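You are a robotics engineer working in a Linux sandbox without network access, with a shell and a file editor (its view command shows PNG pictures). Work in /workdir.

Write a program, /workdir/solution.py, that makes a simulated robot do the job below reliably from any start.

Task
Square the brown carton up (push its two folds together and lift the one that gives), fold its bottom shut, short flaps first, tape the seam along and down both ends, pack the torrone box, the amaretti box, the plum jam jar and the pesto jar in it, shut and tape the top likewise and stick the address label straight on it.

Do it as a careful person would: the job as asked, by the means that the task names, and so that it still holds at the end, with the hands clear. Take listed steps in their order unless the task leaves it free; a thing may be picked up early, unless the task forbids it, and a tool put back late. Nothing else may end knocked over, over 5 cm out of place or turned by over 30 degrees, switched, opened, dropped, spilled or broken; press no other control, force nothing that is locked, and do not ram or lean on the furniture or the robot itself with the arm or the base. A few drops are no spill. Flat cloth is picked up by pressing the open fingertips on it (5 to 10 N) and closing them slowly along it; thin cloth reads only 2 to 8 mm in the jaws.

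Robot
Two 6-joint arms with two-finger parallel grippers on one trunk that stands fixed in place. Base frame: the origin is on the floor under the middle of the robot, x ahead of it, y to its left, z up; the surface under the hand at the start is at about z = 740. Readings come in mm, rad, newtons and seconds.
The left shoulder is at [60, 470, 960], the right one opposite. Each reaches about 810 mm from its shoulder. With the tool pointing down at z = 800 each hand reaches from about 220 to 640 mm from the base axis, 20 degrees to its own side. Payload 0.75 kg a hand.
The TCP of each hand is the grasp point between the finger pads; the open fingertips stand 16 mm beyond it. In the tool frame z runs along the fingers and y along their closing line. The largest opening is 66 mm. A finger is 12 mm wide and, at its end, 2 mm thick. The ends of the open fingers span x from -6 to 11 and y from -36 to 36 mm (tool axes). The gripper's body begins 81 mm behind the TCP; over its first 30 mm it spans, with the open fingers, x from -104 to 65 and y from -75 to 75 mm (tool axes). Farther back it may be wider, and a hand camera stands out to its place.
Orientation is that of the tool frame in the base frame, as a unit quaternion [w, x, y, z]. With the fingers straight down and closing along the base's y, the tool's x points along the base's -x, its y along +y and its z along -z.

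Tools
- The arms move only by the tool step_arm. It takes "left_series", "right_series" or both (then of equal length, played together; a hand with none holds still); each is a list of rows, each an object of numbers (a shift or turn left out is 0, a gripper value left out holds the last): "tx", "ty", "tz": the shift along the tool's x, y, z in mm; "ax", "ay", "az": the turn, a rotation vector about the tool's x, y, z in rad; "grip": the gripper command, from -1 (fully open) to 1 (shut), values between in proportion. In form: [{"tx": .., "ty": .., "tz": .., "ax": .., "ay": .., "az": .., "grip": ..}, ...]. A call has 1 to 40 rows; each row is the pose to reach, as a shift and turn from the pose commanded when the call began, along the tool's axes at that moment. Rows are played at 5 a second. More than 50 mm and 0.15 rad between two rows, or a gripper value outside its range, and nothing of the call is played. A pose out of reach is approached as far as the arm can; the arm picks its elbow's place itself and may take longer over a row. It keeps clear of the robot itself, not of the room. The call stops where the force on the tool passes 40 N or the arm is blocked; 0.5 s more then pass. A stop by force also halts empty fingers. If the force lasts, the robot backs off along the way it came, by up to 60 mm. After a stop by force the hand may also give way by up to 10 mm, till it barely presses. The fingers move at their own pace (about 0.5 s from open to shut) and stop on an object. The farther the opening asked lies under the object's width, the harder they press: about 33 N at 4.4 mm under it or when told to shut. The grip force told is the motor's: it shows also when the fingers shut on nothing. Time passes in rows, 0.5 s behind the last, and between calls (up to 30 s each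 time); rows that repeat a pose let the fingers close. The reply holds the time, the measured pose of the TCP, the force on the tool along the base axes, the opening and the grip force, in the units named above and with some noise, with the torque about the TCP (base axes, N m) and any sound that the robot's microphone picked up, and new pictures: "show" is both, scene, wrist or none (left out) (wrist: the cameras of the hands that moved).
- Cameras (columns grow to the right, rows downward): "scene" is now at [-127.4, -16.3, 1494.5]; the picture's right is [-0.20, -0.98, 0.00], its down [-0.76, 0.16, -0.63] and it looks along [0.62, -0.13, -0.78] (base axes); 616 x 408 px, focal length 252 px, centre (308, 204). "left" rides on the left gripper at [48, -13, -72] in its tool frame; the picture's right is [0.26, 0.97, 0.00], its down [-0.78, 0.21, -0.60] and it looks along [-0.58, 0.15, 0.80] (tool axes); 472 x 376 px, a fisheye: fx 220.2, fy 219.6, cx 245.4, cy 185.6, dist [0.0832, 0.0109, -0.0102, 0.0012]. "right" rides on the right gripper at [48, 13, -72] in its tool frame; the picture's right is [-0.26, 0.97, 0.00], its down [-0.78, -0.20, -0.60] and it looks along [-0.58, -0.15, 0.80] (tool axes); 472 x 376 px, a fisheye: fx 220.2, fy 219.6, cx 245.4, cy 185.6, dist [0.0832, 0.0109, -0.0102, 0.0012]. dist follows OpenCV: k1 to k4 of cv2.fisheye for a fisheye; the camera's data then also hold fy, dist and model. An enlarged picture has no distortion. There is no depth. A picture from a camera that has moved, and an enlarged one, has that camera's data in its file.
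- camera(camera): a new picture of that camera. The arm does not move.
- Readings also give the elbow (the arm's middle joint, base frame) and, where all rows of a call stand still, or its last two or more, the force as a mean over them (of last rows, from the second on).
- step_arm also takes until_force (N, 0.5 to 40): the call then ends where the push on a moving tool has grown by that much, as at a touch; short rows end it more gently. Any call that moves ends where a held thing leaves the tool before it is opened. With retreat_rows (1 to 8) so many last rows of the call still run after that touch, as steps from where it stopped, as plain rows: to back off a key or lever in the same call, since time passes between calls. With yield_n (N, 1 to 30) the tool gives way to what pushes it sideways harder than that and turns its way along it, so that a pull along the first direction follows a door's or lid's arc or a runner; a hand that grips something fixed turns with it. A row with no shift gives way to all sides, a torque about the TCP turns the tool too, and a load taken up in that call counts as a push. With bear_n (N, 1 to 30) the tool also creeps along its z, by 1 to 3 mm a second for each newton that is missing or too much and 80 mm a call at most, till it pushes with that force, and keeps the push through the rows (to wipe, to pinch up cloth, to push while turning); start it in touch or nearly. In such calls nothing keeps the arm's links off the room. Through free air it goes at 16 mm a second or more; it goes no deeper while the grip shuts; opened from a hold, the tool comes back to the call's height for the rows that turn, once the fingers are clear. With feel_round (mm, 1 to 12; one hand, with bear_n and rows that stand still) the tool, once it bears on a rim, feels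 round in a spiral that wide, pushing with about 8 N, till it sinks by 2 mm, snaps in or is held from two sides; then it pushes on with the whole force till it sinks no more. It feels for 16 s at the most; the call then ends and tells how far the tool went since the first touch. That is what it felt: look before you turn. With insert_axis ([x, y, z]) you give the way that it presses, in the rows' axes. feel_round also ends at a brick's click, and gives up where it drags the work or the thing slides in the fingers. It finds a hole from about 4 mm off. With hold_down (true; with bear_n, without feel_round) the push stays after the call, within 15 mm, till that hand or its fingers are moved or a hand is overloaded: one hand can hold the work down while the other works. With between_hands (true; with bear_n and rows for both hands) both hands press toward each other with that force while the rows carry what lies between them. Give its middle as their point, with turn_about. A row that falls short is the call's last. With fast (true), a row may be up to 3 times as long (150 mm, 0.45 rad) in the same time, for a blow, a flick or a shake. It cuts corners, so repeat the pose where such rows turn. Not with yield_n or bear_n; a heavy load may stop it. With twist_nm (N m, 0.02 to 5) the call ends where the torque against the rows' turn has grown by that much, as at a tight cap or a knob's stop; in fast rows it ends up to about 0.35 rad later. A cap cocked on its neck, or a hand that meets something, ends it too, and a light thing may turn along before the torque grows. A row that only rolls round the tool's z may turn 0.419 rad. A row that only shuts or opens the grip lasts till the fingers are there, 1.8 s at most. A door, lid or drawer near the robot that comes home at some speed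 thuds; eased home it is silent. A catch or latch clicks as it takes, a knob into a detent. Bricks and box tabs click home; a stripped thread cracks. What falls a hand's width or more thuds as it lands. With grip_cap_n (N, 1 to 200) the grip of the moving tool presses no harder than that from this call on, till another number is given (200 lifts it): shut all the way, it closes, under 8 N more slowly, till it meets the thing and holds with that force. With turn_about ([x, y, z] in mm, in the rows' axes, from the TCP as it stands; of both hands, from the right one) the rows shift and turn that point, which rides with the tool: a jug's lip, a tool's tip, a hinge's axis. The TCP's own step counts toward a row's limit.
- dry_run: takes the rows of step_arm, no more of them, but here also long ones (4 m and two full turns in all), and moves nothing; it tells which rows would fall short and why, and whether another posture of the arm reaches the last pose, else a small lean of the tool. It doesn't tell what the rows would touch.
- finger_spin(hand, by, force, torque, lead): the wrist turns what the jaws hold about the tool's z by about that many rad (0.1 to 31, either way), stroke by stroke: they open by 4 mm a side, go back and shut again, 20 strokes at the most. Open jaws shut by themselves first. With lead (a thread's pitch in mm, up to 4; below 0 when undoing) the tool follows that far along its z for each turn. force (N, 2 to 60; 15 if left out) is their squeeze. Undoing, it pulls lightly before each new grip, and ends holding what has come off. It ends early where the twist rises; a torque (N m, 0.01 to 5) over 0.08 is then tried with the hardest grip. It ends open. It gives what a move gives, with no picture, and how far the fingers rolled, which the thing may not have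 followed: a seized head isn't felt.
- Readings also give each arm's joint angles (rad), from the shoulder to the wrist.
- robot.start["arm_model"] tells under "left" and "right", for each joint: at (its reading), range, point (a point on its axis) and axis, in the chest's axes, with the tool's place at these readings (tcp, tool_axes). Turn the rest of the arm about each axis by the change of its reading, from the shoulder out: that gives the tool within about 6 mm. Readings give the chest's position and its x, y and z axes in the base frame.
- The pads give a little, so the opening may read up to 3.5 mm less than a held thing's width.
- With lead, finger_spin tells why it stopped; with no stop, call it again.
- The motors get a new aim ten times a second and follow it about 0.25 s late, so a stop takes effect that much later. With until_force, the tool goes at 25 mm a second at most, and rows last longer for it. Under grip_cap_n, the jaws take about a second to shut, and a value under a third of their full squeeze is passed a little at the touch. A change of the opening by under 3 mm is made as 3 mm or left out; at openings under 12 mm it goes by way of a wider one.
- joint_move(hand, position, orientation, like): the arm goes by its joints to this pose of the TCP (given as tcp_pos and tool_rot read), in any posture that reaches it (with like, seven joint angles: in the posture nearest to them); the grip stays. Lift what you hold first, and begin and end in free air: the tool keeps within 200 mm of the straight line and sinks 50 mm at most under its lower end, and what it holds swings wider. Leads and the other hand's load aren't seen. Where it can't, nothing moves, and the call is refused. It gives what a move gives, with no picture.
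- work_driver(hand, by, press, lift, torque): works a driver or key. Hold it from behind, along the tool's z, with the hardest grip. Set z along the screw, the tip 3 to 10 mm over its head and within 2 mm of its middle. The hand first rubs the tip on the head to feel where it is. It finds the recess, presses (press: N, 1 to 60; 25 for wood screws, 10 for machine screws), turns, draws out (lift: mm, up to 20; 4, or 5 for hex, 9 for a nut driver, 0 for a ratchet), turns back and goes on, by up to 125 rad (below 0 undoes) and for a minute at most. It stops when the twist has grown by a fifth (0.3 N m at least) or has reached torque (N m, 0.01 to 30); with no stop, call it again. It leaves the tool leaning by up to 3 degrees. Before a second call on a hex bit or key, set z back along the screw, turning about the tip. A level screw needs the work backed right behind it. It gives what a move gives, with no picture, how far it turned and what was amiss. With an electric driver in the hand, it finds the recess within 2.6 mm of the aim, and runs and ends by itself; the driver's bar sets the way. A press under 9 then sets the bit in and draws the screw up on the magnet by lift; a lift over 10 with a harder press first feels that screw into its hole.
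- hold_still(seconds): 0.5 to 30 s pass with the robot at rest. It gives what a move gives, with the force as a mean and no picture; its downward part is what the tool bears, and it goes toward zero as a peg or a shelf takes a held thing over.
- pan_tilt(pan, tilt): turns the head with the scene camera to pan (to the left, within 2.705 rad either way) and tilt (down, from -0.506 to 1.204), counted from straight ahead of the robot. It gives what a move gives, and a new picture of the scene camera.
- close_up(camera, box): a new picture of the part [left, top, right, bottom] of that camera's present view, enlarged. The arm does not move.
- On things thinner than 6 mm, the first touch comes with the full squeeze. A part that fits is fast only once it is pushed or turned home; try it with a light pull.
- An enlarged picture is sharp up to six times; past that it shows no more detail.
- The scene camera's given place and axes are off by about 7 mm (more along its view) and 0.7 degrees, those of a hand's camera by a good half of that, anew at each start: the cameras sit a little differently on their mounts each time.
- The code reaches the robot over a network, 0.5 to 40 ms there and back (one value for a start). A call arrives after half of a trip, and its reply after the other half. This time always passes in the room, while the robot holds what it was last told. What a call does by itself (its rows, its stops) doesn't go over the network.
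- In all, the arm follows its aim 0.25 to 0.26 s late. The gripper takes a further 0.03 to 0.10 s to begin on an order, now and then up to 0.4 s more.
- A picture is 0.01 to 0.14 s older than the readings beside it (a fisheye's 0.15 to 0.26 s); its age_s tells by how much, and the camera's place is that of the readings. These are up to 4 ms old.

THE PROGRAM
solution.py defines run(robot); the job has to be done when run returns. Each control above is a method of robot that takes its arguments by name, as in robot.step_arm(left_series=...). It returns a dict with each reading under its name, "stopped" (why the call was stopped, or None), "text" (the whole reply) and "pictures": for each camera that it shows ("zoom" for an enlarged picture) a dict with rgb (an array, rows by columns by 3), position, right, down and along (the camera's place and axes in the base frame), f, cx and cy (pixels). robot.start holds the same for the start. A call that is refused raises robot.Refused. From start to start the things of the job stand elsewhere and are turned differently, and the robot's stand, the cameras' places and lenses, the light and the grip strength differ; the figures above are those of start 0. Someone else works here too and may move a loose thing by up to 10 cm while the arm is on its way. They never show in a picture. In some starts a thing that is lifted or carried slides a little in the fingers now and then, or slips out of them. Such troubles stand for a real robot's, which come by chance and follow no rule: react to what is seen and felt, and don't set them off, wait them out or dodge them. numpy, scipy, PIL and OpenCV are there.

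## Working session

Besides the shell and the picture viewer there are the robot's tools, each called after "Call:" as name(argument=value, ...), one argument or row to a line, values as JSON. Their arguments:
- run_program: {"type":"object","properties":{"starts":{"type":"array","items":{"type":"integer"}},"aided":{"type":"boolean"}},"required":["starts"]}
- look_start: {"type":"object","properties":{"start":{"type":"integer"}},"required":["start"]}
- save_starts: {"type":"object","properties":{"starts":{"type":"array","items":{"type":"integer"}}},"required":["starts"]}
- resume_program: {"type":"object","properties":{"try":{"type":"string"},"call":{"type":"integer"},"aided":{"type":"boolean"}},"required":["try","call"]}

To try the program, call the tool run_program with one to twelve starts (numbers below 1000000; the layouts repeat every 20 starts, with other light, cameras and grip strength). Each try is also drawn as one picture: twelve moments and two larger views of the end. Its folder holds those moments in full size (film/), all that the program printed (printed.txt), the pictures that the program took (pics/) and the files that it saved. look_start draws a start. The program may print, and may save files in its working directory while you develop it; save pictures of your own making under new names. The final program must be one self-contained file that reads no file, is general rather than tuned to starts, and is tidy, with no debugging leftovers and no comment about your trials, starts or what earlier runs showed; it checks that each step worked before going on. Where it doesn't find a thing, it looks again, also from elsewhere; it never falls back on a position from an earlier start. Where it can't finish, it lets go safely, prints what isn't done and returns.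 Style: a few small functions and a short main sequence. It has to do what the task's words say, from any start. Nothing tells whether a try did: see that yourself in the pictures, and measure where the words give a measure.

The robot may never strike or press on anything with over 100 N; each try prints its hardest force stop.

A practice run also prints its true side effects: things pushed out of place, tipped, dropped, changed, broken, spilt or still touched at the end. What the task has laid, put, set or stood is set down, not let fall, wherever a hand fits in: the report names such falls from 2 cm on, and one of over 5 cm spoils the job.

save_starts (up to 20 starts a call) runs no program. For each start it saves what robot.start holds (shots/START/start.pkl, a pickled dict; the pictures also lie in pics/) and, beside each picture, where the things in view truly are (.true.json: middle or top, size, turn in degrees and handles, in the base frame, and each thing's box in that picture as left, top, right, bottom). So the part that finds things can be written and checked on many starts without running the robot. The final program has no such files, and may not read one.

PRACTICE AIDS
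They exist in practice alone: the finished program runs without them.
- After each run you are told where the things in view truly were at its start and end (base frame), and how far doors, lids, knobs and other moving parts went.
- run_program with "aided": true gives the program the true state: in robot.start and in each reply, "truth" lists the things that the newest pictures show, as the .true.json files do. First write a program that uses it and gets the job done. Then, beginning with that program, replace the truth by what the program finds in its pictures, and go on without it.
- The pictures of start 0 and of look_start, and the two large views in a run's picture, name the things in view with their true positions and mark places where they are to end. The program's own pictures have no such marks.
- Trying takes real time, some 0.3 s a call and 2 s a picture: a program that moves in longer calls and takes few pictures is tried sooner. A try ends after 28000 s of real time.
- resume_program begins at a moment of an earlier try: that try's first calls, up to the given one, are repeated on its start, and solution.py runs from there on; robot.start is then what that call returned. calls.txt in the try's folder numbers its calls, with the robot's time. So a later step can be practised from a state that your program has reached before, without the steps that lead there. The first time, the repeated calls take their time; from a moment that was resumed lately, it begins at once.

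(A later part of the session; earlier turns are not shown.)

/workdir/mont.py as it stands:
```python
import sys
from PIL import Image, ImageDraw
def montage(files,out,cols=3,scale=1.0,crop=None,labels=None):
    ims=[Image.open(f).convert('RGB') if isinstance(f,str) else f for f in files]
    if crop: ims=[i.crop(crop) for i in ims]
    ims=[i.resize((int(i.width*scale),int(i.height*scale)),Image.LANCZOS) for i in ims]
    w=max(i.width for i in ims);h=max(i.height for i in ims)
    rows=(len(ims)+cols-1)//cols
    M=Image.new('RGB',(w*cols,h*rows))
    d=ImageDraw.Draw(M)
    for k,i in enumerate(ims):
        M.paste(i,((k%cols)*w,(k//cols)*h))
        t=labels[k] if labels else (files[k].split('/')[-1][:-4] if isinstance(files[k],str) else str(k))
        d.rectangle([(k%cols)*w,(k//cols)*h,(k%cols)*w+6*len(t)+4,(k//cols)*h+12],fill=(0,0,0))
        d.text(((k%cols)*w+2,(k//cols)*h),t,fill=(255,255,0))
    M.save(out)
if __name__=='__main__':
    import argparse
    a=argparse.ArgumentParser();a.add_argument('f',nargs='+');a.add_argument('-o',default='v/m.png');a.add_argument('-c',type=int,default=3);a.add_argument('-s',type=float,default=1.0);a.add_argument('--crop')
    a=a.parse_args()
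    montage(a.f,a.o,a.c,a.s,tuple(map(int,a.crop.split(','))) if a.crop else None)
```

```bash
cd /workdir; cat src/p7.py
```

```text
# ---------------------------------------------------------------------------------------------- making up the carton

def haul(rig, hand_at, goal):
    """Slides the carton to the goal with hands that press on it."""
    way = [blend(rig.carton.pose, goal, share) for share in span(0, 1, 0.25)]
    rig.play(rig.both(lambda side: [hand_at(place, side) for place in way]), speed=70, turn=20, touch=True)
    rig.carton.put(goal)


def near_enough(pose, goal, shift=12, turn=4):
    return np.all(norm(difference(pose, goal), axis=1) < (shift, turn))


def at_fold(pose, side, y, z, lean=None):
    """A hand with the edges of its fingertips at this point of the lying carton, leaning away from it."""
    return pose @ at(-5, y, z) @ rx(lean or (-30 if side > 0 else 35)) @ SIDEWAYS @ at(-5 * side)


def on_flat(place, side, z=0.0):
    """A hand that presses on the flat carton near one of its folds."""
    return at(*apply(place, (0, 165 * side - 80, z + 7.5 - side))) @ rz(15) @ rx(-35 * side) @ rz(-90 * side) @ DOWN


def slide_flat(rig):
    """Slides the flat carton to where there is room to open it."""
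    carton, goal = rig.carton, rig.opening_place
    rig.grip(rig.arms, 0)
    for _ in range(4):
        rig.find(carton)
        if near_enough(carton.pose, goal):
            return
        rig.travel(rig.both(lambda side: [on_flat(carton.pose, side, 60), on_flat(carton.pose, side), on_flat(goal, side)]))
        if rig.find(carton) < 15:
            rig.reach(rig.both(lambda side: [on_flat(carton.pose, side, 16)]))
            rig.play(rig.both(lambda side: [on_flat(carton.pose, side)]), speed=30, touch=True)
            haul(rig, on_flat, goal)
            lag = at(*np.mean([(arm.aim - arm.pose)[:2, 3] for arm in rig.arms], 0))
            rig.play({arm: [lag @ arm.aim] for arm in rig.arms}, speed=50, touch=True)
            rig.play({arm: [at(z=5) @ arm.pose, at(y=70 * arm.side, z=60) @ arm.pose] for arm in rig.arms})
    raise Trouble('the flat carton does not slide into place')


def pop_open(rig):
    """Pushes the two folds together and lifts the right one till the walls stand upright."""
    carton, left, right = rig.carton, rig.left, rig.right

    def arc(angle, radius=156):
        return at_fold(pose, -1, -111 - radius * np.cos(np.radians(angle)), 3.5 + radius * np.sin(np.radians(angle)))

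    def beside(z):
        return rig.both(lambda side: [at_fold(pose, side, 124 if side > 0 else -285, z)])

    def gives(z):
        rig.reach({left: beside(8)[left], right: beside(16)[right]})
        rig.reach({right: beside(z)[right]}, speed=20)
        rig.play({left: [at_fold(carton.pose, 1, 110, 4)], right: [at_fold(pose, -1, -265, z)]}, speed=20, touch=True)
        rig.play({right: [at_fold(pose, -1, *point) for point in ((-261, 20), (-255, 35), (-245, 55), (-235, 75))]},
                 speed=25, touch=True)
        if apply(inv(pose) @ right.pose, (-5, 0, 0))[1] < -244:
            return True
        rig.play({left: beside(8)[left], right: beside(60)[right]})
        return False

    flat = carton.x[3] < 12
    if flat:
        carton.stance, carton.x[3] = 'flat', 2
        slide_flat(rig)
    pose = carton.pose
    rig.grip(rig.arms, 56)
    rig.travel({left: beside(70)[left] + beside(5)[left], right: beside(70)[right] + [arc(0), arc(90)]})
    check(rig.find(carton) < 15, 'the carton was moved')
    pose = carton.pose
    rig.reach(beside(25))
    rig.play(beside(1), speed=30, touch=True)
    pose = at(z=right.pose[2, 3] - beside(5.5)[right][0][2, 3]) @ pose
    carton.stance = 'lying'
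    if flat:
        check(any(map(gives, (7, 9, 5.5, 11))), 'the right fold does not give')
    else:
        rig.play({left: [at_fold(carton.pose, 1, 120, 5)], right: [arc(4)]}, speed=50, touch=True)
    rig.play({left: [at_fold(carton.pose, 1, 117, 5)], right: [arc(35)]}, speed=50, touch=True)
    rig.play({right: [arc(angle) for angle in span(45, 90, 9)]}, speed=50, touch=True)
    rig.wait(14)
    rig.play({right: [arc(angle) for angle in (78, 68, 58)] + [arc(45, 165), arc(30, 200)]}, speed=80)
    rig.play({left: [at_fold(pose, 1, 130, 15), at_fold(pose, 1, 190, 90)], right: [arc(28, 215), arc(35, 260)]})


def astride_corner(pose, angle, press):
    """A hand with one finger on the right wall, which stands at this angle, and the other pressing on the top."""
    lean, tilt = np.interp(angle, (30, 55, 90, 140), (66, 45, 45, 20)), np.radians(angle)
    z = 7 + WIDTH * np.sin(tilt) - 36 * np.sin(np.radians(lean))
    y = -LENGTH / 2 - CARD / np.sin(tilt) - (z - CARD) / np.tan(tilt)
    return pose @ at(0, y, z - press) @ rx(lean) @ DOWN @ at(y=18)


def overbend(rig):
    """Bends the walls well past upright, so that they spring back no farther than that."""
    carton, left, right = rig.carton, rig.left, rig.right

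    def stop(y, z):
        return at_fold(carton.pose, 1, y, z, -39)

    def sweep_over(first, last):
        return [astride_corner(carton.pose, angle, np.interp(angle, (75, 95, 115, 140), (-3, 12, 11, 4)))
                for angle in span(first, last, 8)]

    def beside(gap):
        return astride_corner(carton.pose, carton.x[3], -3) @ at(z=-gap) @ at(y=-4)

    rig.grip([left], 56)
    rig.grip([right], 36)
    rig.travel({left: [stop(180, 80), stop(117, 5)], right: [beside(90), *sweep_over(carton.x[3], 140)]})
    check(rig.find(carton) < 15, 'the carton was moved')
    rig.reach({left: [stop(126, 12)], right: [beside(35)]})
    rig.play({left: [stop(115, 4)], right: [beside(0)]}, speed=40, touch=True)
    rig.play({right: sweep_over(carton.x[3], 99)}, speed=50, touch=True)
    rig.wait(8)
    rig.play({left: [stop(140, 18), stop(300, 170)]})
    rig.play({right: sweep_over(105, 140)}, speed=40, touch=True)
    rig.wait(6)
    rig.play({right: [astride_corner(carton.pose, angle, press) for angle, press in ((125, 0), (110, -6), (95, -45))]},
             speed=50)
    rig.play({right: [at(y=-170) @ right.pose]})


def square_up(rig):
    carton = rig.carton
    rig.find(carton)
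    if carton.x[3] < 32:
        pop_open(rig)
        rig.find(carton)
    check(carton.x[3] >= 32, 'the carton stays flat')
    if carton.x[3] < 68:
        overbend(rig)
        rig.find(carton)
    check(carton.x[3] > 68, 'the walls fall back')


def clasp(axis, side, gap):
    """A level hand that presses on an end wall of the carton."""
    return axis @ axes((1, 0, 0), (0, 0, side), (0, -side, 0), (0, side * gap, 0))


def rolling(start, goal, angle, side):
    """The way of a hand that helps to lift the carton by its axis, roll it away from the robot and set it down."""
    up, over = (at(z=TABLE + 195 - axis[2, 3]) @ axis for axis in (start, goal))
    carry = [start, *(up @ ry(turn) for turn in span(0, angle, 45)), over @ ry(angle), goal @ ry(angle)]
    return ([at(z=70) @ clasp(start, side, 175), clasp(start, side, 145)], [clasp(axis, side, 107) for axis in carry],
            [clasp(carry[-1], side, 145), at(z=70) @ clasp(carry[-1], side, 175)])


def roll_over(rig, start_of, goal, angle, width):
    rig.grip(rig.arms, width)
    rig.travel(rig.both(lambda side: sum(rolling(start_of(), goal, angle, side), [])))
    check(rig.find(rig.carton) < 15, 'the carton was moved')
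    ways = rig.both(lambda side: rolling(start_of(), goal, angle, side))
    rig.reach({arm: way[0] for arm, way in ways.items()})
    rig.play({arm: way[1][:1] for arm, way in ways.items()}, speed=40, touch=True)
    check(distance(rig.left.pose, rig.right.pose) > 225, 'the hands do not hold the carton')
    rig.play({arm: way[1][1:] for arm, way in ways.items()}, speed=90, touch=True)
    rig.play({arm: way[2] for arm, way in ways.items()}, speed=90)


def stand_on_head(rig):
    """Stands the opened carton on its top flaps."""
    carton, place = rig.carton, rig.packing_place
    roll_over(rig, lambda: carton.pose @ at(y=-80 * np.cos(np.radians(carton.x[3])), z=110), place @ at(27, 0, 134), 90, 66)
    carton.stance, carton.x[3] = 'inverted', 89
    carton.put(place)
    rig.find(carton)


def turning_goal(rig):
    return rig.packing_place @ at(z=82)


def turn_upright(rig):
    carton = rig.carton
    shift_carton(rig, rig.packing_place)
    roll_over(rig, lambda: carton.pose @ at(z=110), turning_goal(rig), 180, 32)
    carton.stance, carton.x[3:] = 'upright', (180 - carton.x[3], 0, 0, 0, 0)
    carton.put(rig.packing_place)
    rig.find(carton)


def astride_edge(carton, diagonal, place, side, gap=-2, z=0):
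    """An open hand astride an upright edge of the standing carton, on one of its diagonals."""
    edge = apply(rz(carton.x[3]), (0, -diagonal * (WIDTH / 2 + CARD), 0)) + (0, LENGTH / 2 + CARD, 0)
    return (place @ at(*side * edge) @ rz(-45 * diagonal) @ at(0, side * (gap - 29.5), 95 + z) @ rx(-47 * side)
            @ rz(-90 * side) @ DOWN)


def shift_carton(rig, goal, slack=14):
    """Slides the standing carton to another place, held by two opposite edges; if need be in two stages."""
    carton = rig.carton

    def ways(stage, astride):
        return rig.both(lambda side: [astride(carton.pose, side, 50, 60), astride(carton.pose, side),
                                      astride(stage, side), astride(stage, side, 50, 60)])

    for _ in range(5):
        rig.find(carton)
        if near_enough(carton.pose, goal, slack, slack / 2.8):
            return
        rig.grip(rig.arms, 66)
        options = ((blend(carton.pose, goal, share), partial(astride_edge, carton, diagonal))
                   for share in (1, 0.5, 0.25) for diagonal in (1, -1))
        stage, astride = next((option for option in options if rig.room(ways(*option), carton) > -5), (None, None))
        check(astride, 'the hands cannot get hold of the carton')
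        rig.travel(ways(stage, astride))
        if rig.find(carton) < 15:
            rig.reach(rig.both(lambda side: [astride(carton.pose, side, 25)]))
            rig.play(rig.both(lambda side: [astride(carton.pose, side)]), speed=40, touch=True)
            haul(rig, astride, stage)
            rig.play(rig.both(lambda side: [astride(stage, side, 25), astride(stage, side, 50, 60)]), speed=90)
    raise Trouble('the carton does not slide into place')


def at_flap(carton, wall, angle, radius, off, turn):
    """A hand turned so, its tip this far off the outside of a flap; beside the edge of one that stands outward."""
    _, height, frame = carton.walls(carton.x)[wall]
    edge = frame @ at(z=height) @ rx(-angle) @ at(z=FLAP) @ rx(min(angle, 0) if off > 0 else 0)
    return at(*apply(edge, (0, -off, radius - FLAP))) @ rz(carton.x[2]) @ turn @ DOWN


def astride_short(carton, side, angle, off):
    """An open hand astride an end wall, with its inner finger on the short flap."""
    lean = np.interp(angle, (0, 90, 135, 160), (32, 25, 22, 12))
    return at_flap(carton, LEFT if side > 0 else RIGHT, angle, 46, off, rx(-side * lean)) @ at(y=side * 34)


def at_short(carton, side, angle, off):
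    return at_flap(carton, LEFT if side > 0 else RIGHT, angle, 60, off, rx(-side * 12))


def at_long(carton, side, angle, off):
    """The left hand works the near flap and the right hand the far one, so that their pushes cancel."""
    if side > 0:
        return at_flap(carton, NEAR, angle, 62, off, ry(-19) @ rx(-np.interp(angle, (-20, 50), (12, 35))))
    return at_flap(carton, FAR, angle, 62, off, ry(4) @ rx(40))


def bend(rig, walls, hand_at, width, off, end, rest):
    """Bends two opposite flaps together to the angle end, and keeps them there till their creases have set."""
    carton, way = rig.carton, np.sign(off)

    def paths(side):
        begin = way * min(way * carton.x[4:][walls]) - way * 5
        first, last = hand_at(carton, side, begin, off + way * 14), hand_at(carton, side, rest - way * 25, off + way * 10)
        return ([at(y=side * 70, z=65) @ first, at(y=side * 20, z=35) @ first, first],
                [hand_at(carton, side, angle, off) for angle in span(begin, end, 15)],
                [hand_at(carton, side, angle, off + way * 3) for angle in span(end, rest - way * 25, 15)[1:]]
                + [at(z=45) @ last, at(y=side * 130, z=80) @ last])

    rig.find(carton)
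    if min(carton.x[4:]) > -25:
        shift_carton(rig, rig.packing_place, 25)
    rig.grip(rig.arms, width)
    rig.travel(rig.both(lambda side: sum(paths(side), [])))
    check(rig.find(carton) < 15, 'the carton was moved')
    ways = rig.both(paths)
    rig.reach({arm: way[0] for arm, way in ways.items()})
    carton.x[4:][walls], carton.loose = rest, walls
    rig.push({arm: way[1] for arm, way in ways.items()}, speed=60)
    rig.wait(13)
    rig.play({arm: way[2] for arm, way in ways.items()}, speed=100)
    rig.find(carton)
    check(min(way * carton.x[4:][walls]) > way * rest - 14, 'the flaps spring back')


def fold_short_flaps(rig):
    bend(rig, [LEFT, RIGHT], astride_short, width=66, off=2.75, end=166, rest=96)


def fold_long_flaps(rig):
    bend(rig, [NEAR, FAR], at_long, width=0, off=5, end=102, rest=49)


def spread_long_flaps(rig):
    """The top flaps are bent outward, so that a hand can reach into the carton."""
    bend(rig, [NEAR, FAR], at_long, width=0, off=-5, end=-112, rest=-61)


def spread_short_flaps(rig):
    bend(rig, [LEFT, RIGHT], at_short, width=0, off=-4, end=-112, rest=-63)
```

```bash
cd /workdir; cat src/p9.py; cat dev/harness.py
```

```text
# ------------------------------------------------------------------------------------------------ tape and label

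UPRIGHT_GUN = axes((0, 0, -1), (0, -1, 0), (-1, 0, 0))
DROOP, HANG = 44, 68


def lid_of(carton, place=None):
    """The middle of the shut carton's upper face."""
    return (carton.pose if place is None else place) @ inv(carton.pose) @ carton.middle(carton.x) @ at(z=LONG_WALL + CARD / 2)


def gun_in_hand(droop):
    return inv(rx(180)) @ ry(droop) @ inv(HANDLE)


def rolled(lid, y, z, lean):
    """The gun with its roller at this point over the seam, and its handle leaning ahead."""
    return lid @ at(0, y, z) @ rx(-lean) @ UPRIGHT_GUN


def tape_stroke(lid):
    """The gun's poses, leg by leg. The roller hops over the carton's edges, on which it would catch."""
    end = LENGTH / 2 + CARD
    legs = {'come': [(-end - 70, 30, -55), (-end - 35, -46, -62)],
            'up': [(-end + 3, -48, -62), (-end + 3, -28, -70), (-end + 3, -4, -70)],
            'onto': [(-end - 16, -2, -68), (-end - 12, 22, -45), (-end + 11, 26, -3)],
            'half': [(-end + 11, 3, -3), (-15, 3, 0)],
            'along': [(end - 11, 3, 5)],
            'over': [(end - 6, 24, 25), (end + 18, 20, 50), (end + 22, -6, 66)],
            'down': [(end - 3, -6, 66), (end - 3, -52, 66)],
            'cut': [(end + 2, -52, 40)],
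            'leave': [(end + 45, -45, 40), (end + 45, 50, 30)],
            'back': [(end - 30, 60, 10), (-end - 70, 60, -20)]}
    return {name: [rolled(lid, *point) for point in leg] for name, leg in legs.items()}


def holding_flaps(lid, z):
    return lid @ at(0, 80, z) @ rx(-38) @ rz(-90) @ DOWN


def holding_side(lid, z):
    return lid @ at(64, 85, z) @ ry(38) @ rx(-34) @ DOWN


def gun_rise(gun, first, last):
    """The way of the hand while the gun tips over its nose: upright till the gun droops enough, then tipping too."""
    nose, grip = at(10, 0, -29), inv(gun.in_hand)
    point, droop = at(*grip[:3, 3]), np.degrees(np.arcsin(gun.in_hand[2, 0]))
    return [gun.frame(gun.x) @ at(-4 * max(0, angle - droop)) @ nose @ ry(angle) @ inv(nose)
            @ point @ ry(max(0, droop - angle)) @ inv(point) @ grip for angle in span(first, last, 8)]


def gun_swing(gun, yaw):
    """The way of the hand that turns the hanging gun round, from its yaw on the table to that at the carton."""
    grip = inv(gun.in_hand)
    return [at(z=25) @ gun_rise(gun, HANG, HANG)[0]] + [
        at(400, -560, TABLE + 225) @ rz(gun.x[2] + share * (yaw + 180 - gun.x[2])) @ ry(HANG + 12 * share)
        @ at(*-grip[:3, 3]) @ grip for share in span(0.2, 1, 0.2)]


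def load_gun(rig, in_hand):
    rig.gun.in_hand, rig.right.mass = in_hand, rig.gun.mass
    rig.right.load = surface_points(Gun.red_parts(in_hand) + Gun.dull_parts(in_hand), 55)


def gun_pickup(rig, x):
    """The way of the hand that takes the gun up from this place and turns it round."""
    gun = Gun()
    gun.x, gun.in_hand = x, gun_in_hand(DROOP)
    rise = gun_rise(gun, 0, HANG)
    return [HOVER @ rise[0], *rise, *gun_swing(gun, yaw_of(rig.taping_place))]


def take_gun(rig, onward):
    """Tips the gun up in a loose grip, then grips hard and lifts it hanging, so that its weight cannot turn it."""
    arm, gun = rig.right, rig.gun
    rig.find(gun)
    if rig.room({arm: gun_pickup(rig, gun.x)}, gun) < 0:
        set_aside(rig, gun, corners(rig.carton.solid(rig.carton.x)))
    gun.in_hand = gun_in_hand(DROOP)
    take(rig, arm, gun, gun_pickup(rig, gun.x) + onward()[arm])
    rig.grip([arm], 0, 9)
    rig.play({arm: gun_rise(gun, 8, DROOP)}, speed=60, touch=True)
    rig.grip([arm], 0)
    rig.play({arm: gun_rise(gun, DROOP, HANG)}, speed=60, turn=20, touch=True)
    load_gun(rig, gun.in_hand)
    rig.play({arm: gun_swing(gun, rig.carton.x[2]) + onward()[arm][:1]}, speed=110, turn=30)


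def measure_gun(rig):
    """Finds how the gun sits in the hand."""
    arm, gun = rig.right, rig.gun

    def in_hand(x):
        return gun.in_hand @ HANDLE @ at(*x[:3]) @ turned(*x[3:]) @ inv(HANDLE)

    check(arm.holds, 'the tape gun slipped out')
    pictures = [rig.hand_view(arm), rig.zoom(corners(Gun.red_parts(arm.pose @ gun.in_hand)), 40)]
    gun.in_hand = gun_in_hand(sweep(pictures[0], lambda x: Gun.red_parts(arm.pose @ gun_in_hand(x[2])),
                                    span(20, 68, 3), np.zeros((1, 2)), gun.style)[2])
    for _ in range(2):
        x, share = fit(lambda x: Gun.red_parts(arm.pose @ in_hand(x)), np.zeros(6), vec(4, 1, 4, 1, 5, 2), pictures,
                       gun.style, arm.parts()[:-3] + Gun.dull_parts(arm.pose @ gun.in_hand), (10, 6, 3, 2))
        load_gun(rig, in_hand(x))
    check(share > 0.4, 'the tape gun is not as it should be in the hand')


def clear_gun(rig):
    """Takes the gun from anywhere at the carton up and back to its right end."""
    arm, in_hand, lid = rig.right, rig.gun.in_hand, lid_of(rig.carton)
    drawn = arm.pose @ in_hand @ at(-35)
    y = apply(inv(lid) @ drawn, (0, 0, 0))[1]
    way = [drawn, rolled(lid, np.clip(y, -190, 165), 50, np.clip(y / 5, -30, 30)), *tape_stroke(lid)['back'][-1:]]
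    rig.play({arm: [pose @ inv(in_hand) for pose in way]}, speed=90)


def lay_gun_down(rig):
    arm, gun = rig.right, rig.gun
    rig.play({arm: gun_swing(gun, rig.carton.x[2])[::-1]}, speed=110, turn=30)
    rig.play({arm: gun_rise(gun, HANG, 0) + [at(z=-2) @ gun_rise(gun, 0, 0)[0]]}, speed=50, turn=20, touch=True)
    release(rig, arm, gun.opening)
    rig.play({arm: [HOVER @ arm.aim]}, speed=110)
    rig.rest(arm)


def tape_seam(rig):
    """Runs the gun up the right end, along the seam and down the left end, while the left hand holds the carton."""
    carton, left, right = rig.carton, rig.left, rig.right

    def stroke(*legs):
        poses = tape_stroke(lid_of(carton))
        return {right: [pose @ inv(rig.gun.in_hand) for leg in legs or poses for pose in poses[leg]]}

    def roll(*legs):
        rig.play(stroke(*legs), speed=30, turn=20, touch=True)

    carton.x[4:][[NEAR, FAR]] = 50
    shift_carton(rig, rig.taping_place)
    take_gun(rig, stroke)
    measure_gun(rig)
    rig.grip([left], 66)
    rig.travel({left: [holding_flaps(lid_of(carton), z) for z in (95, -16)]})
    check(rig.find(carton) < 15, 'the carton was moved')
    rig.reach({left: [holding_flaps(lid_of(carton), 70)]})
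    rig.play({left: [holding_flaps(lid_of(carton), -16)]}, speed=50, touch=True)
    carton.x[4:] = 90
    rig.find(carton)
    check(min(carton.x[4:]) > 82, 'the flaps are not shut')
    lid = lid_of(carton)
    rig.reach(stroke('come'))
    roll('up')
    rig.reach(stroke('onto'), speed=50, turn=25)
    measure_gun(rig)
    roll('half')
    rig.play({left: [holding_flaps(lid, 35)]})
    rig.grip([left], 0)
    rig.reach({left: [holding_side(lid, 25)]})
    rig.play({left: [holding_side(lid, -18)]}, speed=50, touch=True)
    roll('along')
    rig.reach(stroke('over'), speed=50, turn=25)
    measure_gun(rig)
    roll('down', 'cut')
    rig.play(stroke('leave'), speed=90)
    rig.play({left: [holding_side(lid, 25), at(40, 120, 90) @ holding_side(lid, 25)]})
    rig.rest(left)
    rig.play(stroke('back'), speed=110)
    measure_gun(rig)
    lay_gun_down(rig)


def pinching(pose, pitch):
    """A hand that points along the pose's x axis, this much downward, with one finger above the other."""
    return pose @ ry(pitch) @ axes((0, -1, 0), (0, 0, -1), (1, 0, 0))


def take_label(rig):
    arm, label = rig.left, rig.label

    def way(*points):
        return [pinching(label.pose @ at(x - 41, 0, LABEL_HEIGHT + z), 12) for x, z in points]

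    rig.find(label)
    rig.grip([arm], 24)
    rig.travel({arm: way((-32, 110), (-30, 0), (0, 0), (0, 25), (-30, 160))})
    check(rig.find(label) < 15, 'the label was moved')
    rig.reach({arm: way((-30, 0))})
    rig.reach({arm: way((0, 0))}, speed=50)
    rig.grip([arm], 0)
    rig.play({arm: way((0, 25), (-30, 160))}, speed=60)


def stick_label(rig):
    """Lays the label on a long flap from its free end on, and presses it down."""
    carton, left, right = rig.carton, rig.left, rig.right

    def laying(*points):
        return [pinching(lid_of(carton) @ at(42, y, z) @ rz(-90), pitch) for y, z, pitch in points]

    def pressing(y, z):
        return lid_of(carton) @ at(42, y, z) @ rx(15) @ SIDEWAYS

    take_label(rig)
    rig.grip([right], 36)
    rig.travel({left: laying((25, 110, 20), (41, 5, 28), (120, 80, 28)),
                right: [pressing(-150, 110), pressing(-45, -6), pressing(45, -6)]})
    rig.find(carton)
    rig.reach({left: laying((25, 75, 20))})
    rig.reach({left: laying((30, 45, 24))}, speed=30)
    rig.reach({left: laying((41, 6, 28))}, speed=30)
    rig.reach({right: [pressing(-40, 20)]})
    rig.play({right: [pressing(-40, -7)]}, speed=40, touch=True)
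    rig.grip([left], 10)
    rig.play({left: laying((41, 9, 28), (85, 12, 28))}, speed=30)
    rig.play({left: laying((160, 80, 28))})
    for y in (-18, 4, 26, 48):
        rig.play({right: [at(z=17) @ right.aim, pressing(y, 10), pressing(y, -7)]}, speed=50, touch=True)
    rig.play({right: [pressing(48, 40), pressing(-100, 120)]})
    rig.rest()


def put_gun_back(rig):
    gun, home = rig.gun, rig.gun_home
    if gaps(surface_points(gun.solid(home)), rig.carton.solid(rig.carton.x)).min() < 40:
        shift_carton(rig, rig.packing_place)
    rig.find(gun)
    if not near_enough(gun.pose, spot(*home), 20, 10):
        move_to(rig, rig.right, gun, (home + (0, 0, turn) for turn in (0, 8, -8)))
    check(near_enough(gun.pose, spot(*home), 25, 15), 'the tape gun is not back in its place')
    rig.rest()


# ---------------------------------------------------------------------------------------------------------- the job

def empty_hand(rig, arm):
    if arm.holds and arm.held is rig.gun and arm.mass:
        clear_gun(rig)
        lay_gun_down(rig)
    elif arm.holds:
        put_back(rig, arm)
    else:
        if arm.held:
            arm.held.dropped = True
        release(rig, arm, min(66, arm.width + 8))


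def back_off(rig):
    """Sets down what the hands still hold, and takes them clear of the work."""
    for arm in rig.arms:
        with suppress(Trouble):
            empty_hand(rig, arm)
            ways = ([at(z=up) @ arm.pose @ at(z=-back)] for up, back in ((90, 40), (40, 40), (0, 30), (30, 0)))
            rig.play({arm: next((way for way in ways if arm.follow(way, arm.q) is not None), [arm.pose])}, speed=90)
    for arm in rig.arms:
        with suppress(Trouble):
            if not arm.held:
                rig.rest(arm)


def insist(rig, step, *arguments, tries=4):
    """Does the step; after a trouble backs off and tries again."""
    for left in reversed(range(tries)):
        try:
            check(not any(arm.held for arm in rig.arms), 'a hand cannot set down what it holds')
            return step(rig, *arguments)
        except Trouble:
            back_off(rig)
            if not left:
                raise


def job(rig):
    """The steps in their order. In the carton the low boxes go to the ends, where the short flaps dip in."""
    torrone, amaretti, plum, pesto = rig.goods
    return [('survey the table', survey),
            ('make room to work', make_room),
            ('slide the flat carton clear', slide_flat),
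            ('square the carton up', square_up),
            ('stand it on its head', stand_on_head),
            ('fold the short bottom flaps', fold_short_flaps),
            ('fold the long bottom flaps', fold_long_flaps),
            ('tape the bottom', tape_seam),
            ('turn the carton upright', turn_upright),
            ('spread the long top flaps', spread_long_flaps),
            ('spread the short top flaps', spread_short_flaps),
            ('pack the torrone box', pack, torrone, at(0, -53, 7)),
            ('pack the amaretti box', pack, amaretti, at(0, 50, 7)),
            ('push it to the end', push_along, 8, 48),
            ('pack the plum jam jar', pack, plum, at(38, 9, 3.5)),
            ('pack the pesto jar', pack, pesto, at(-38, 9, 3.5)),
            ('fold the short top flaps', fold_short_flaps),
            ('fold the long top flaps', fold_long_flaps),
            ('tape the top', tape_seam),
            ('stick the label on', stick_label),
            ('put the tape gun back', put_gun_back)]


def run(robot):
    rig = Rig(robot)
    steps = job(rig)
    for done, (_, step, *arguments) in enumerate(steps):
        try:
            insist(rig, step, *arguments)
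        except Trouble as trouble:
            print(f'Stopped, as {trouble}. Not done: ' + '; '.join(name for name, *_ in steps[done:]) + '.')
            return
    print('The carton is packed, taped and labelled.')
"""dev wrapper round sol.py: logs calls, pictures and checkpoints; can begin at a checkpoint"""
import sys,os,pickle,shutil,traceback,time,glob,numpy as np,cv2
sys.path.insert(0,'/workdir/dev')
import sol
np.set_printoptions(precision=1,suppress=True,linewidth=220)
def say(*a):
    with open('say.txt','a') as f: print(*a,file=f)
class Log:
    def __init__(s,robot,n=0):
        s.r=robot; s.start=robot.start; s.Refused=robot.Refused; s.f=open('log.pkl','wb'); s.n=n; s.T={}; s.fresh=[]; s.t=0; s.put('start',{},robot.start)
    def put(s,name,kw,r):
        d={k:v for k,v in r.items() if k!='pictures'}; s.t=r.get('time',s.t)
        if 'left_wrist_force' in r: s.last=d
        if r.get('pictures'):
            s.fresh=[]
            for t in r.get('truth',[]): k=t['name'].replace('brown carton','C'); s.T[k]=t; s.fresh.append(k)
        if r.get('stopped'): say('  !! stopped',s.n,r['stopped'][:70])
        for k in r:
            if 'sound' in k or 'reach' in k: say('  !',s.n,k,str(r[k])[:150])
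        pickle.dump((s.n,name,kw,d),s.f); s.f.flush()
    def __getattr__(s,name):
        def call(**kw):
            try: r=getattr(s.r,name)(**kw)
            except s.Refused as e: say('  !! refused',s.n,name,str(e)[:200]); raise
            s.n+=1; s.put(name,kw,r); return r
        return call
def readlog(run):
    out=[];f=open(run+'/log.pkl','rb')
    while True:
        try: out.append(pickle.load(f))
        except EOFError: return out
class Pack(pickle.Pickler):
    def persistent_id(s,o): return 'robot' if isinstance(o,Log) else None
    def reducer_override(s,o):
        if isinstance(o,sol.Style): return type(None),()
        if isinstance(o,sol.Picture): return repic,(o.data,o.pose,o.balance)
        return NotImplemented
def repic(data,pose,balance): p=sol.Picture(data,np.eye(4),balance); p.pose=pose; return p
class Unpack(pickle.Unpickler):
    def find_class(s,m,n):
        if m=='sol' and not hasattr(sol,n): return sol.Thing
        return super().find_class(m,n)
    def persistent_load(s,k): return s.robot
def load(f,robot=None):
    u=Unpack(open(f,'rb')); u.robot=robot; d=u.load(); rig=d['rig']
    class R: start=pickle.load(open('/workdir/shots/0/start.pkl','rb'))
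    new=sol.Rig(R)
    for k,v in new.__dict__.items():
        if k not in rig.__dict__: setattr(rig,k,v)
        for a,b in zip(*(([v],[getattr(rig,k)]) if not isinstance(v,(list,tuple)) else (v,getattr(rig,k)))):
            if isinstance(a,(sol.Thing,sol.Arm)):
                for kk,vv in a.__dict__.items(): b.__dict__.setdefault(kk,vv)
    for g in rig.goods:
        g.colour=[n for n in new.goods if n.name==g.name][0].colour
        if isinstance(g,sol.Jar) and g.x is not None and len(g.x)==3: g.x=np.r_[g.x,0]
    if np.shape(getattr(rig,'gun_home',0))==(4,4): rig.gun_home=np.r_[rig.gun_home[:2,3],sol.yaw_of(rig.gun_home)]
    return d
def dump(f,**d): Pack(open(f,'wb')).dump(d)
def wrap(owner,name,after=None,before=None):
    f=getattr(owner,name)
    def g(*a,**k):
        if before: before(*a,**k)
        r=f(*a,**k)
        if after: after(r,*a,**k)
        return r
    g.__name__=name; setattr(owner,name,g)
def mark(rig,tag):
    """a checkpoint that resume_program can begin from"""
    rig.wait(0.5); dump(f'ck_{tag}.pkl',rig=rig,n=rig.robot.n,t=rig.robot.t); say(f'== {tag} call {rig.robot.n} t {rig.robot.t:.0f} real {time.time()-T0:.0f}')
T0=time.time(); TAPING=(-204,34)
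def begin(robot,ck=None):
    shutil.copy('/workdir/dev/sol.py','sol_used.py'); os.makedirs('shots',exist_ok=True); L=Log(robot)
    if ck:
        q=sol.vec(*robot.start['right_joint angles'],*robot.start['left_joint angles']).reshape(2,7)[:,sol.JOINTS]
        c=[load(f,L) for r in ck[0].split() for f in glob.glob(f"/workdir/runs/{r}*/ck_{ck[1]}.pkl")]
        d=min(c,key=lambda d:sol.norm(q-[d['rig'].right.q,d['rig'].left.q])+abs(d.get('t',robot.start['time'])-robot.start['time'])*1e-3); rig=d['rig']; L.n=d['n']
        if hasattr(rig,'taping_place'): rig.taping_place=sol.spot(rig.taping_place[0,3],*TAPING)
    else: rig=sol.Rig(L)
    def keep(p,rig,camera,data,fix):
        p.data['n']=L.n; d=dict(data); d['rgb']=cv2.imencode('.png',data['rgb'])[1]; hv=rig.head_view; rig.head_view=None
        dump(f'shots/{L.n:04d}.pkl',rig=rig,camera=camera,data=d,pose=p.pose,balance=p.balance,T={k:L.T[k] for k in L.fresh}); rig.head_view=hv
    if 'FAKE' not in os.environ: wrap(sol.Rig,'picture',keep)
    return rig
def shot(f):
    d=load(f); d['data']['rgb']=cv2.imdecode(d['data']['rgb'],1); d['pic']=repic(d['data'],d['pose'],d['balance']); return d
def overlay(pic,parts,col=(255,0,0),im=None,k=1,hidden=()):
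    if im is None: im=cv2.resize(pic.data['rgb'],None,fx=k,fy=k,interpolation=cv2.INTER_CUBIC)
    for u in pic.pixels(sol.outline(parts,pic.eye,4,hidden).points): cv2.circle(im,tuple(np.clip((u*k-.5)*16,-1e5,1e5).astype(int)),10,col,-1,cv2.LINE_AA,4)
    return im
def true_of(th,T):
    """the true x of a thing as far as the truth list gives it"""
    from sol import vec,rz,apply,norm,wrapped
    if isinstance(th,sol.Carton):
        if 'C' not in T: return None
        c,yaw=vec(*T['C']['centre']),T['C']['yaw']+90
        if th.stance in('flat','lying'): return np.r_[c[:2],yaw]
        yaw=wrapped(yaw-th.x[2],180)+th.x[2]; return min((np.r_[c[:2]+s*apply(rz(yaw),(81.7,0,0))[:2],yaw] for s in(1,-1)),key=lambda x:norm(x-th.x[:3]))
    if isinstance(th,sol.Gun):
        t=T.get('red tape gun'); return t and np.r_[apply(sol.at(*t['centre'])@rz(t['yaw']),(37.5,8.5,0))[:2],t['yaw']]
    if isinstance(th,sol.Label):
        t=T.get('address label'); return t and np.r_[t['centre'][:2],wrapped(t['yaw']+90-th.x[2],180)+th.x[2]]
    t=T.get(th.name)
    if isinstance(th,sol.Box) and t: return np.r_[t['centre'][:2],th.x[2] if isinstance(th,sol.Jar) else wrapped(t['yaw']-th.x[2],180)+th.x[2]]
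def joints_of(T):
    ab=lambda n:''.join({'back':'k','bottom':'B'}.get(w,w[0]) for w in n.split()[1:-1])
    return ' '.join(f"{ab(n)}{t['now']:.0f}" for n,t in sorted(T.items()) if 'now' in t and abs(t['now'])>2.5)
def I(x): return '['+' '.join(f'{v:.0f}' for v in x)+']'
def watch(verbose=2):
    share=[0]; wrap(sol,'fit',lambda r,*a,**k:share.__setitem__(0,r[1]))
    def after(ok,rig,th,x,pic):
        L=rig.robot; T={k:L.T[k] for k in L.fresh}; t=true_of(th,T) if ok else None; e=None if t is None else th.x[:3]-t
        if th is rig.carton and th.stance=='flat' and e is not None: rig.gauge=e
        if not ok or verbose>1 or isinstance(th,sol.Carton) and th.stance!='flat' and verbose or e is not None and hasattr(rig,'gun_home') and np.abs(e-(0 if th is rig.carton else getattr(rig,'gauge',0))).max()>(7 if verbose else 99):
            say(f"   {L.n} {'hand' if pic.data.get('model')=='fisheye' else 'head'} {th.name[:7]} {'' if ok else 'MISS '}{share[0]:.2f}",I(th.x if ok else x),'' if e is None else 'err'+I(e),joints_of(T) if isinstance(th,sol.Carton) else '')
    wrap(sol.Rig,'measure',after)
    wrap(sol,'back_off',before=lambda rig:say('   RETRY',rig.robot.n,repr(sys.exc_info()[1])[8:100],' '.join(f'{f.name}:{f.lineno}' for f in traceback.extract_tb(sys.exc_info()[2])[1:-1])))
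def drive(robot,first=0,last=99,ck=None,retry=False,verbose=2,setup=None,tag=None):
    """runs the steps first..last of the job, from the checkpoint after step first-1 of run ck"""
    rig=begin(robot,ck and (ck,str(first-1 if tag is None else tag))); watch(verbose); setup and setup(rig)
    for k,(name,step,*a) in list(enumerate(sol.job(rig)))[first:last+1]:
        try: sol.insist(rig,step,*a) if retry else step(rig,*a)
        except Exception as e:
            say(f'FAIL {k} {repr(e)[:90]} call {rig.robot.n} @'+' '.join(f'{f.name}:{f.lineno}' for f in traceback.extract_tb(e.__traceback__)[1:])); rig.overview(); break
        mark(rig,str(k))
    return rig
def peek(rig,tag='',zoom=None,joints=False):
    """a picture, and what the truth says of the carton and where the hands are"""
    c=rig.carton; L=rig.robot
    rig.zoom(sol.corners(c.solid(c.x)) if zoom is None else sol.vec(zoom),60 if zoom is None else 70); T={k:L.T[k] for k in L.fresh}; d=L.last
    say(' *',L.n,tag,'C',I(T['C']['centre']+[T['C']['yaw']+90]) if 'C' in T else '',joints_of(T) if joints else '',*[f"{a.name[0]}{I(a.pose[:3,3])}F{I(d[a.name+'_wrist_force'])}" for a in rig.arms])
def gun_truth(g,pose):
    """the gun's true frame from the truth's two points; the turn about their line is taken from the pose"""
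    from sol import vec,unit,axes,at,inv
    def fr(a,b): a=unit(a); b=unit(b-a*(a@b)); return axes(a,b,np.cross(a,b))
    c,h=vec(*g['centre']),vec(*g['handles'][0]); F=fr(c-h,pose[:3,1])@inv(fr(vec(93.4,17,0),vec(0,1,0))); F[:3,3]=c; return F@at(142,-51,0)
def begin_shot(robot,run,n_shot,n,ck):
    """begins with the rig as it was at a picture of a run; ck=(run,step) gives the head's view"""
    rig=begin(robot,ck); new=load(glob.glob(f'/workdir/runs/{run}*/shots/{n_shot:04d}.pkl')[0],rig.robot)['rig']; new.head_view=rig.head_view; new.robot=rig.robot; new.robot.n=n; return new
def gunlook(rig,lid,tag='',wide=90):
    """where the roller is, truly and as read, in the lid's frame"""
    from sol import vec,inv,corners,apply,at,HANDLE,difference
    L=rig.robot; arm=rig.right; F=arm.pose@rig.gun.in_hand; rig.zoom(np.r_[apply(F,[(0,0,0),(-200,50,0)]),apply(lid,[(0,-118,-40),(0,118,-40)])],wide*.5); T={k:L.T[k] for k in L.fresh}
    G=at(*np.r_[getattr(rig,'gauge',vec(-4,-1))[:2],0]); d=lambda F:(lambda M:I([*M[:3,3],np.degrees(np.arcsin(-M[1,0])),np.degrees(np.arcsin(M[0,0]))]))(inv(lid)@F)
    t=T.get('red tape gun'); c=T.get('C'); ct=true_of(rig.carton,T) if c else None
    say(f' g{L.n} {tag} read',d(F),'true',d(G@gun_truth(t,F)) if t else '-','C',I(np.r_[apply(inv(lid)@G,[*ct[:2],0])[:2],ct[2]-sol.yaw_of(lid),c['centre'][2]]) if c else '-','F',I(inv(lid)[:3,:3]@L.last['right_wrist_force']),f'w{arm.width:.1f}',' '.join(w for w in joints_of(T).split() if w[0] in 'kf' and len(w)>3),[n for n in T if 'tape' in n and 'gun' not in n] or '')
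```

```bash
cd /workdir; cat dev/goodstest.py; cat dev/goodsdata.py; cat says.sh brief.sh; cat dev/ov.py; ls runs | tail -20
```

```text
from goodsdata import *
R={}; rng=np.random.default_rng(0); bad=[]; seen=set()
for d in data():
    rig=d['rig']; pic=d['pic']; run=d['f'].split('/')[3]; new=Rig(type('R',(),{'start':pickle.load(open('/workdir/shots/0/start.pkl','rb'))}))
    for g,n in zip(rig.goods,new.goods): g.colour=n.colour
    if d['kind']=='over' and rig.label.x is not None and run not in seen and rig.carton.stance=='flat' and all(g.name in d['T'] for g in rig.goods):
        seen.add(run); keep=[g.x for g in rig.goods]
        for g in rig.goods: g.x=None
        for g in rig.goods:
            g.x=rig.search(g,pic,np.zeros(3),g.region,g.turns)
            e=min(norm(g.x[:2]-d['T'][h.name]['centre'][:2]) for h in rig.goods if h is g or isinstance(g,Jar) and isinstance(h,Jar))
            if e>20: print('SEARCH',run,g.name,I(g.x),I(d['T'][g.name]['centre']))
        for g,x in zip(rig.goods,keep): g.x=x
    if d['kind']=='over': continue
    for g in rig.goods:
        t=d['T'].get(g.name)
        if not t or g.x is None or abs(t['centre'][2]-740-g.size[2]/2)>2: continue
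        tx=true_of(g,d['T']); p=np.r_[tx[:2],770]
        if norm(tx[:2]-g.x[:2])>20: continue
        if d['kind']=='zoom' and norm(pic.pixels(p)-(308,204))>40: continue
        if d['kind']=='hand' and norm(rig.left.pose[:2,3]-tx[:2])>25: continue
        x0=g.x.copy(); x=x0+rng.uniform(-1,1,3)*(20,20,0 if isinstance(g,Jar) else 8); turns=[0] if len(g.turns)==1 else x[2]+span(-12,12,4)
        s=rig.search(g,pic,x,x[:2,None]+(-30,30),turns); ok=rig.measure(g,s,pic); e=g.x-tx if ok else None; g.x=x0
        R.setdefault(run,[]).append((g.name[:4],d['kind'],d['f'][-8:-4],e,s-tx))
A={}
for run,v in R.items():
    m=np.median([e for *_,e,_ in v if e is not None],0)*(1,1,0)
    for name,kind,n,e,s in v:
        A.setdefault((name,kind),[]).append(99*np.ones(3) if e is None else np.abs(e-m))
        if e is None or np.abs(e-m).max()>7.5: print(run[:3]+run[9:],n,name,kind,'MISS' if e is None else I(e-m),I(s-m),end='; ')
print()
for k,v in sorted(A.items()): print(k,len(v),np.median(v,0),np.percentile(v,90,0))
"""collects pictures with the true places of the goods (in the program's frame, roughly)"""
import sys; sys.path.insert(0,'/workdir/dev')
from harness import *
from sol import *
def data(pat=('056*','084*','082*','080*')):
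    for p in pat:
      for run in sorted(glob.glob('/workdir/runs/'+p)):
        for f in sorted(glob.glob(run+'/shots/*.pkl')):
            d=load(f); rig=d['rig']
            if not rig.head_errors.any() or not any(g.name in d['T'] for g in rig.goods): continue
            d=shot(f); d['f']=f; d['kind']='hand' if d['data'].get('model')=='fisheye' else 'over' if d['data']['f']<300 else 'zoom'; yield d
if __name__=='__main__':
    S={}
    for d in data():
        for g in d['rig'].goods:
            t=d['T'].get(g.name)
            if not t or t['centre'][2]>775 or d['rig'].carton.stance!='flat': continue
            P=at(*t['centre'][:2],TABLE+g.size[2])@rz(t['yaw']); pts=apply(P,grid(span(-.3,.3,.1)*g.size[0],span(-.25,.25,.1)*g.size[1],[0]))
            if (first_hit(d['pic'].eye,pts,[TRUNK,*d['rig'].left.parts(),*d['rig'].right.parts()])<1).any() or (d['kind']=='hand' and norm(pts[0]-d['pic'].eye)>260): continue
            c=d['pic'].colours(pts[None])[0]
            if not np.isfinite(c).all(): continue
            w=warmth(c); k=np.argsort(w)[{'t':len(w)//5,'a':-len(w)//5}.get(g.name[0],len(w)//2)]
            S.setdefault((g.name[:4],d['kind']=='hand'),[]).append([w[k],greenness(c[k]),*c[k]])
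    np.set_printoptions(precision=2)
    for k,v in sorted(S.items()): print(k,len(v),*[np.percentile(v,p,0) for p in(1,10,50,90,99)],sep=' ')
#!/bin/bash
# says.sh [run number] : logs of the newest (or given) run
cd /workdir/runs; N=${1:-$(ls | sort | tail -1 | cut -c1-3)}; for d in ${N}_*; do echo "# $d"; cut -c1-${2:-230} $d/say.txt; done
#!/bin/bash
# brief.sh [run] : only troubles and the last step reached
cd /workdir/runs; N=${1:-$(ls | sort | tail -1 | cut -c1-3)}; for d in ${N}_*; do echo "# $d $(grep '^==' $d/say.txt | tail -1)"; grep -v '^==' $d/say.txt | grep "${2:-RETRY\|FAIL\|!!}" | cut -c1-${3:-170}; done
"""ov.py cols scale RUN:N[:thing].. : shots with the outline of the things as believed before the picture -> v/a.png"""
import sys; sys.path[:0]=['/workdir/dev','/workdir']
from harness import *
from mont import montage
from PIL import Image
ims=[]
for a in sys.argv[3:]:
    run,n,*w=a.split(':'); d=shot(glob.glob(f'/workdir/runs/{run}*/shots/{int(n):04d}.pkl')[0]); rig=d['rig']; im=d['data']['rgb'].copy()
    for th in (rig.carton,rig.gun,rig.label,*rig.goods):
        if th.x is not None and any(th.name.startswith(k) for k in w): overlay(d['pic'],th.visible(th.x),im=im)
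    ims.append(Image.fromarray(im))
montage(ims,'/workdir/v/a.png',int(sys.argv[1]),float(sys.argv[2]),labels=sys.argv[3:])
074_start6
075_start6
076_start6
077_start6
078_start6
079_start6
080_start6
081_start6
082_start19
083_start19
084_start0
084_start1
084_start2
084_start3
084_start4
084_start5
084_start7
084_start8
085_start1
086_start0
```

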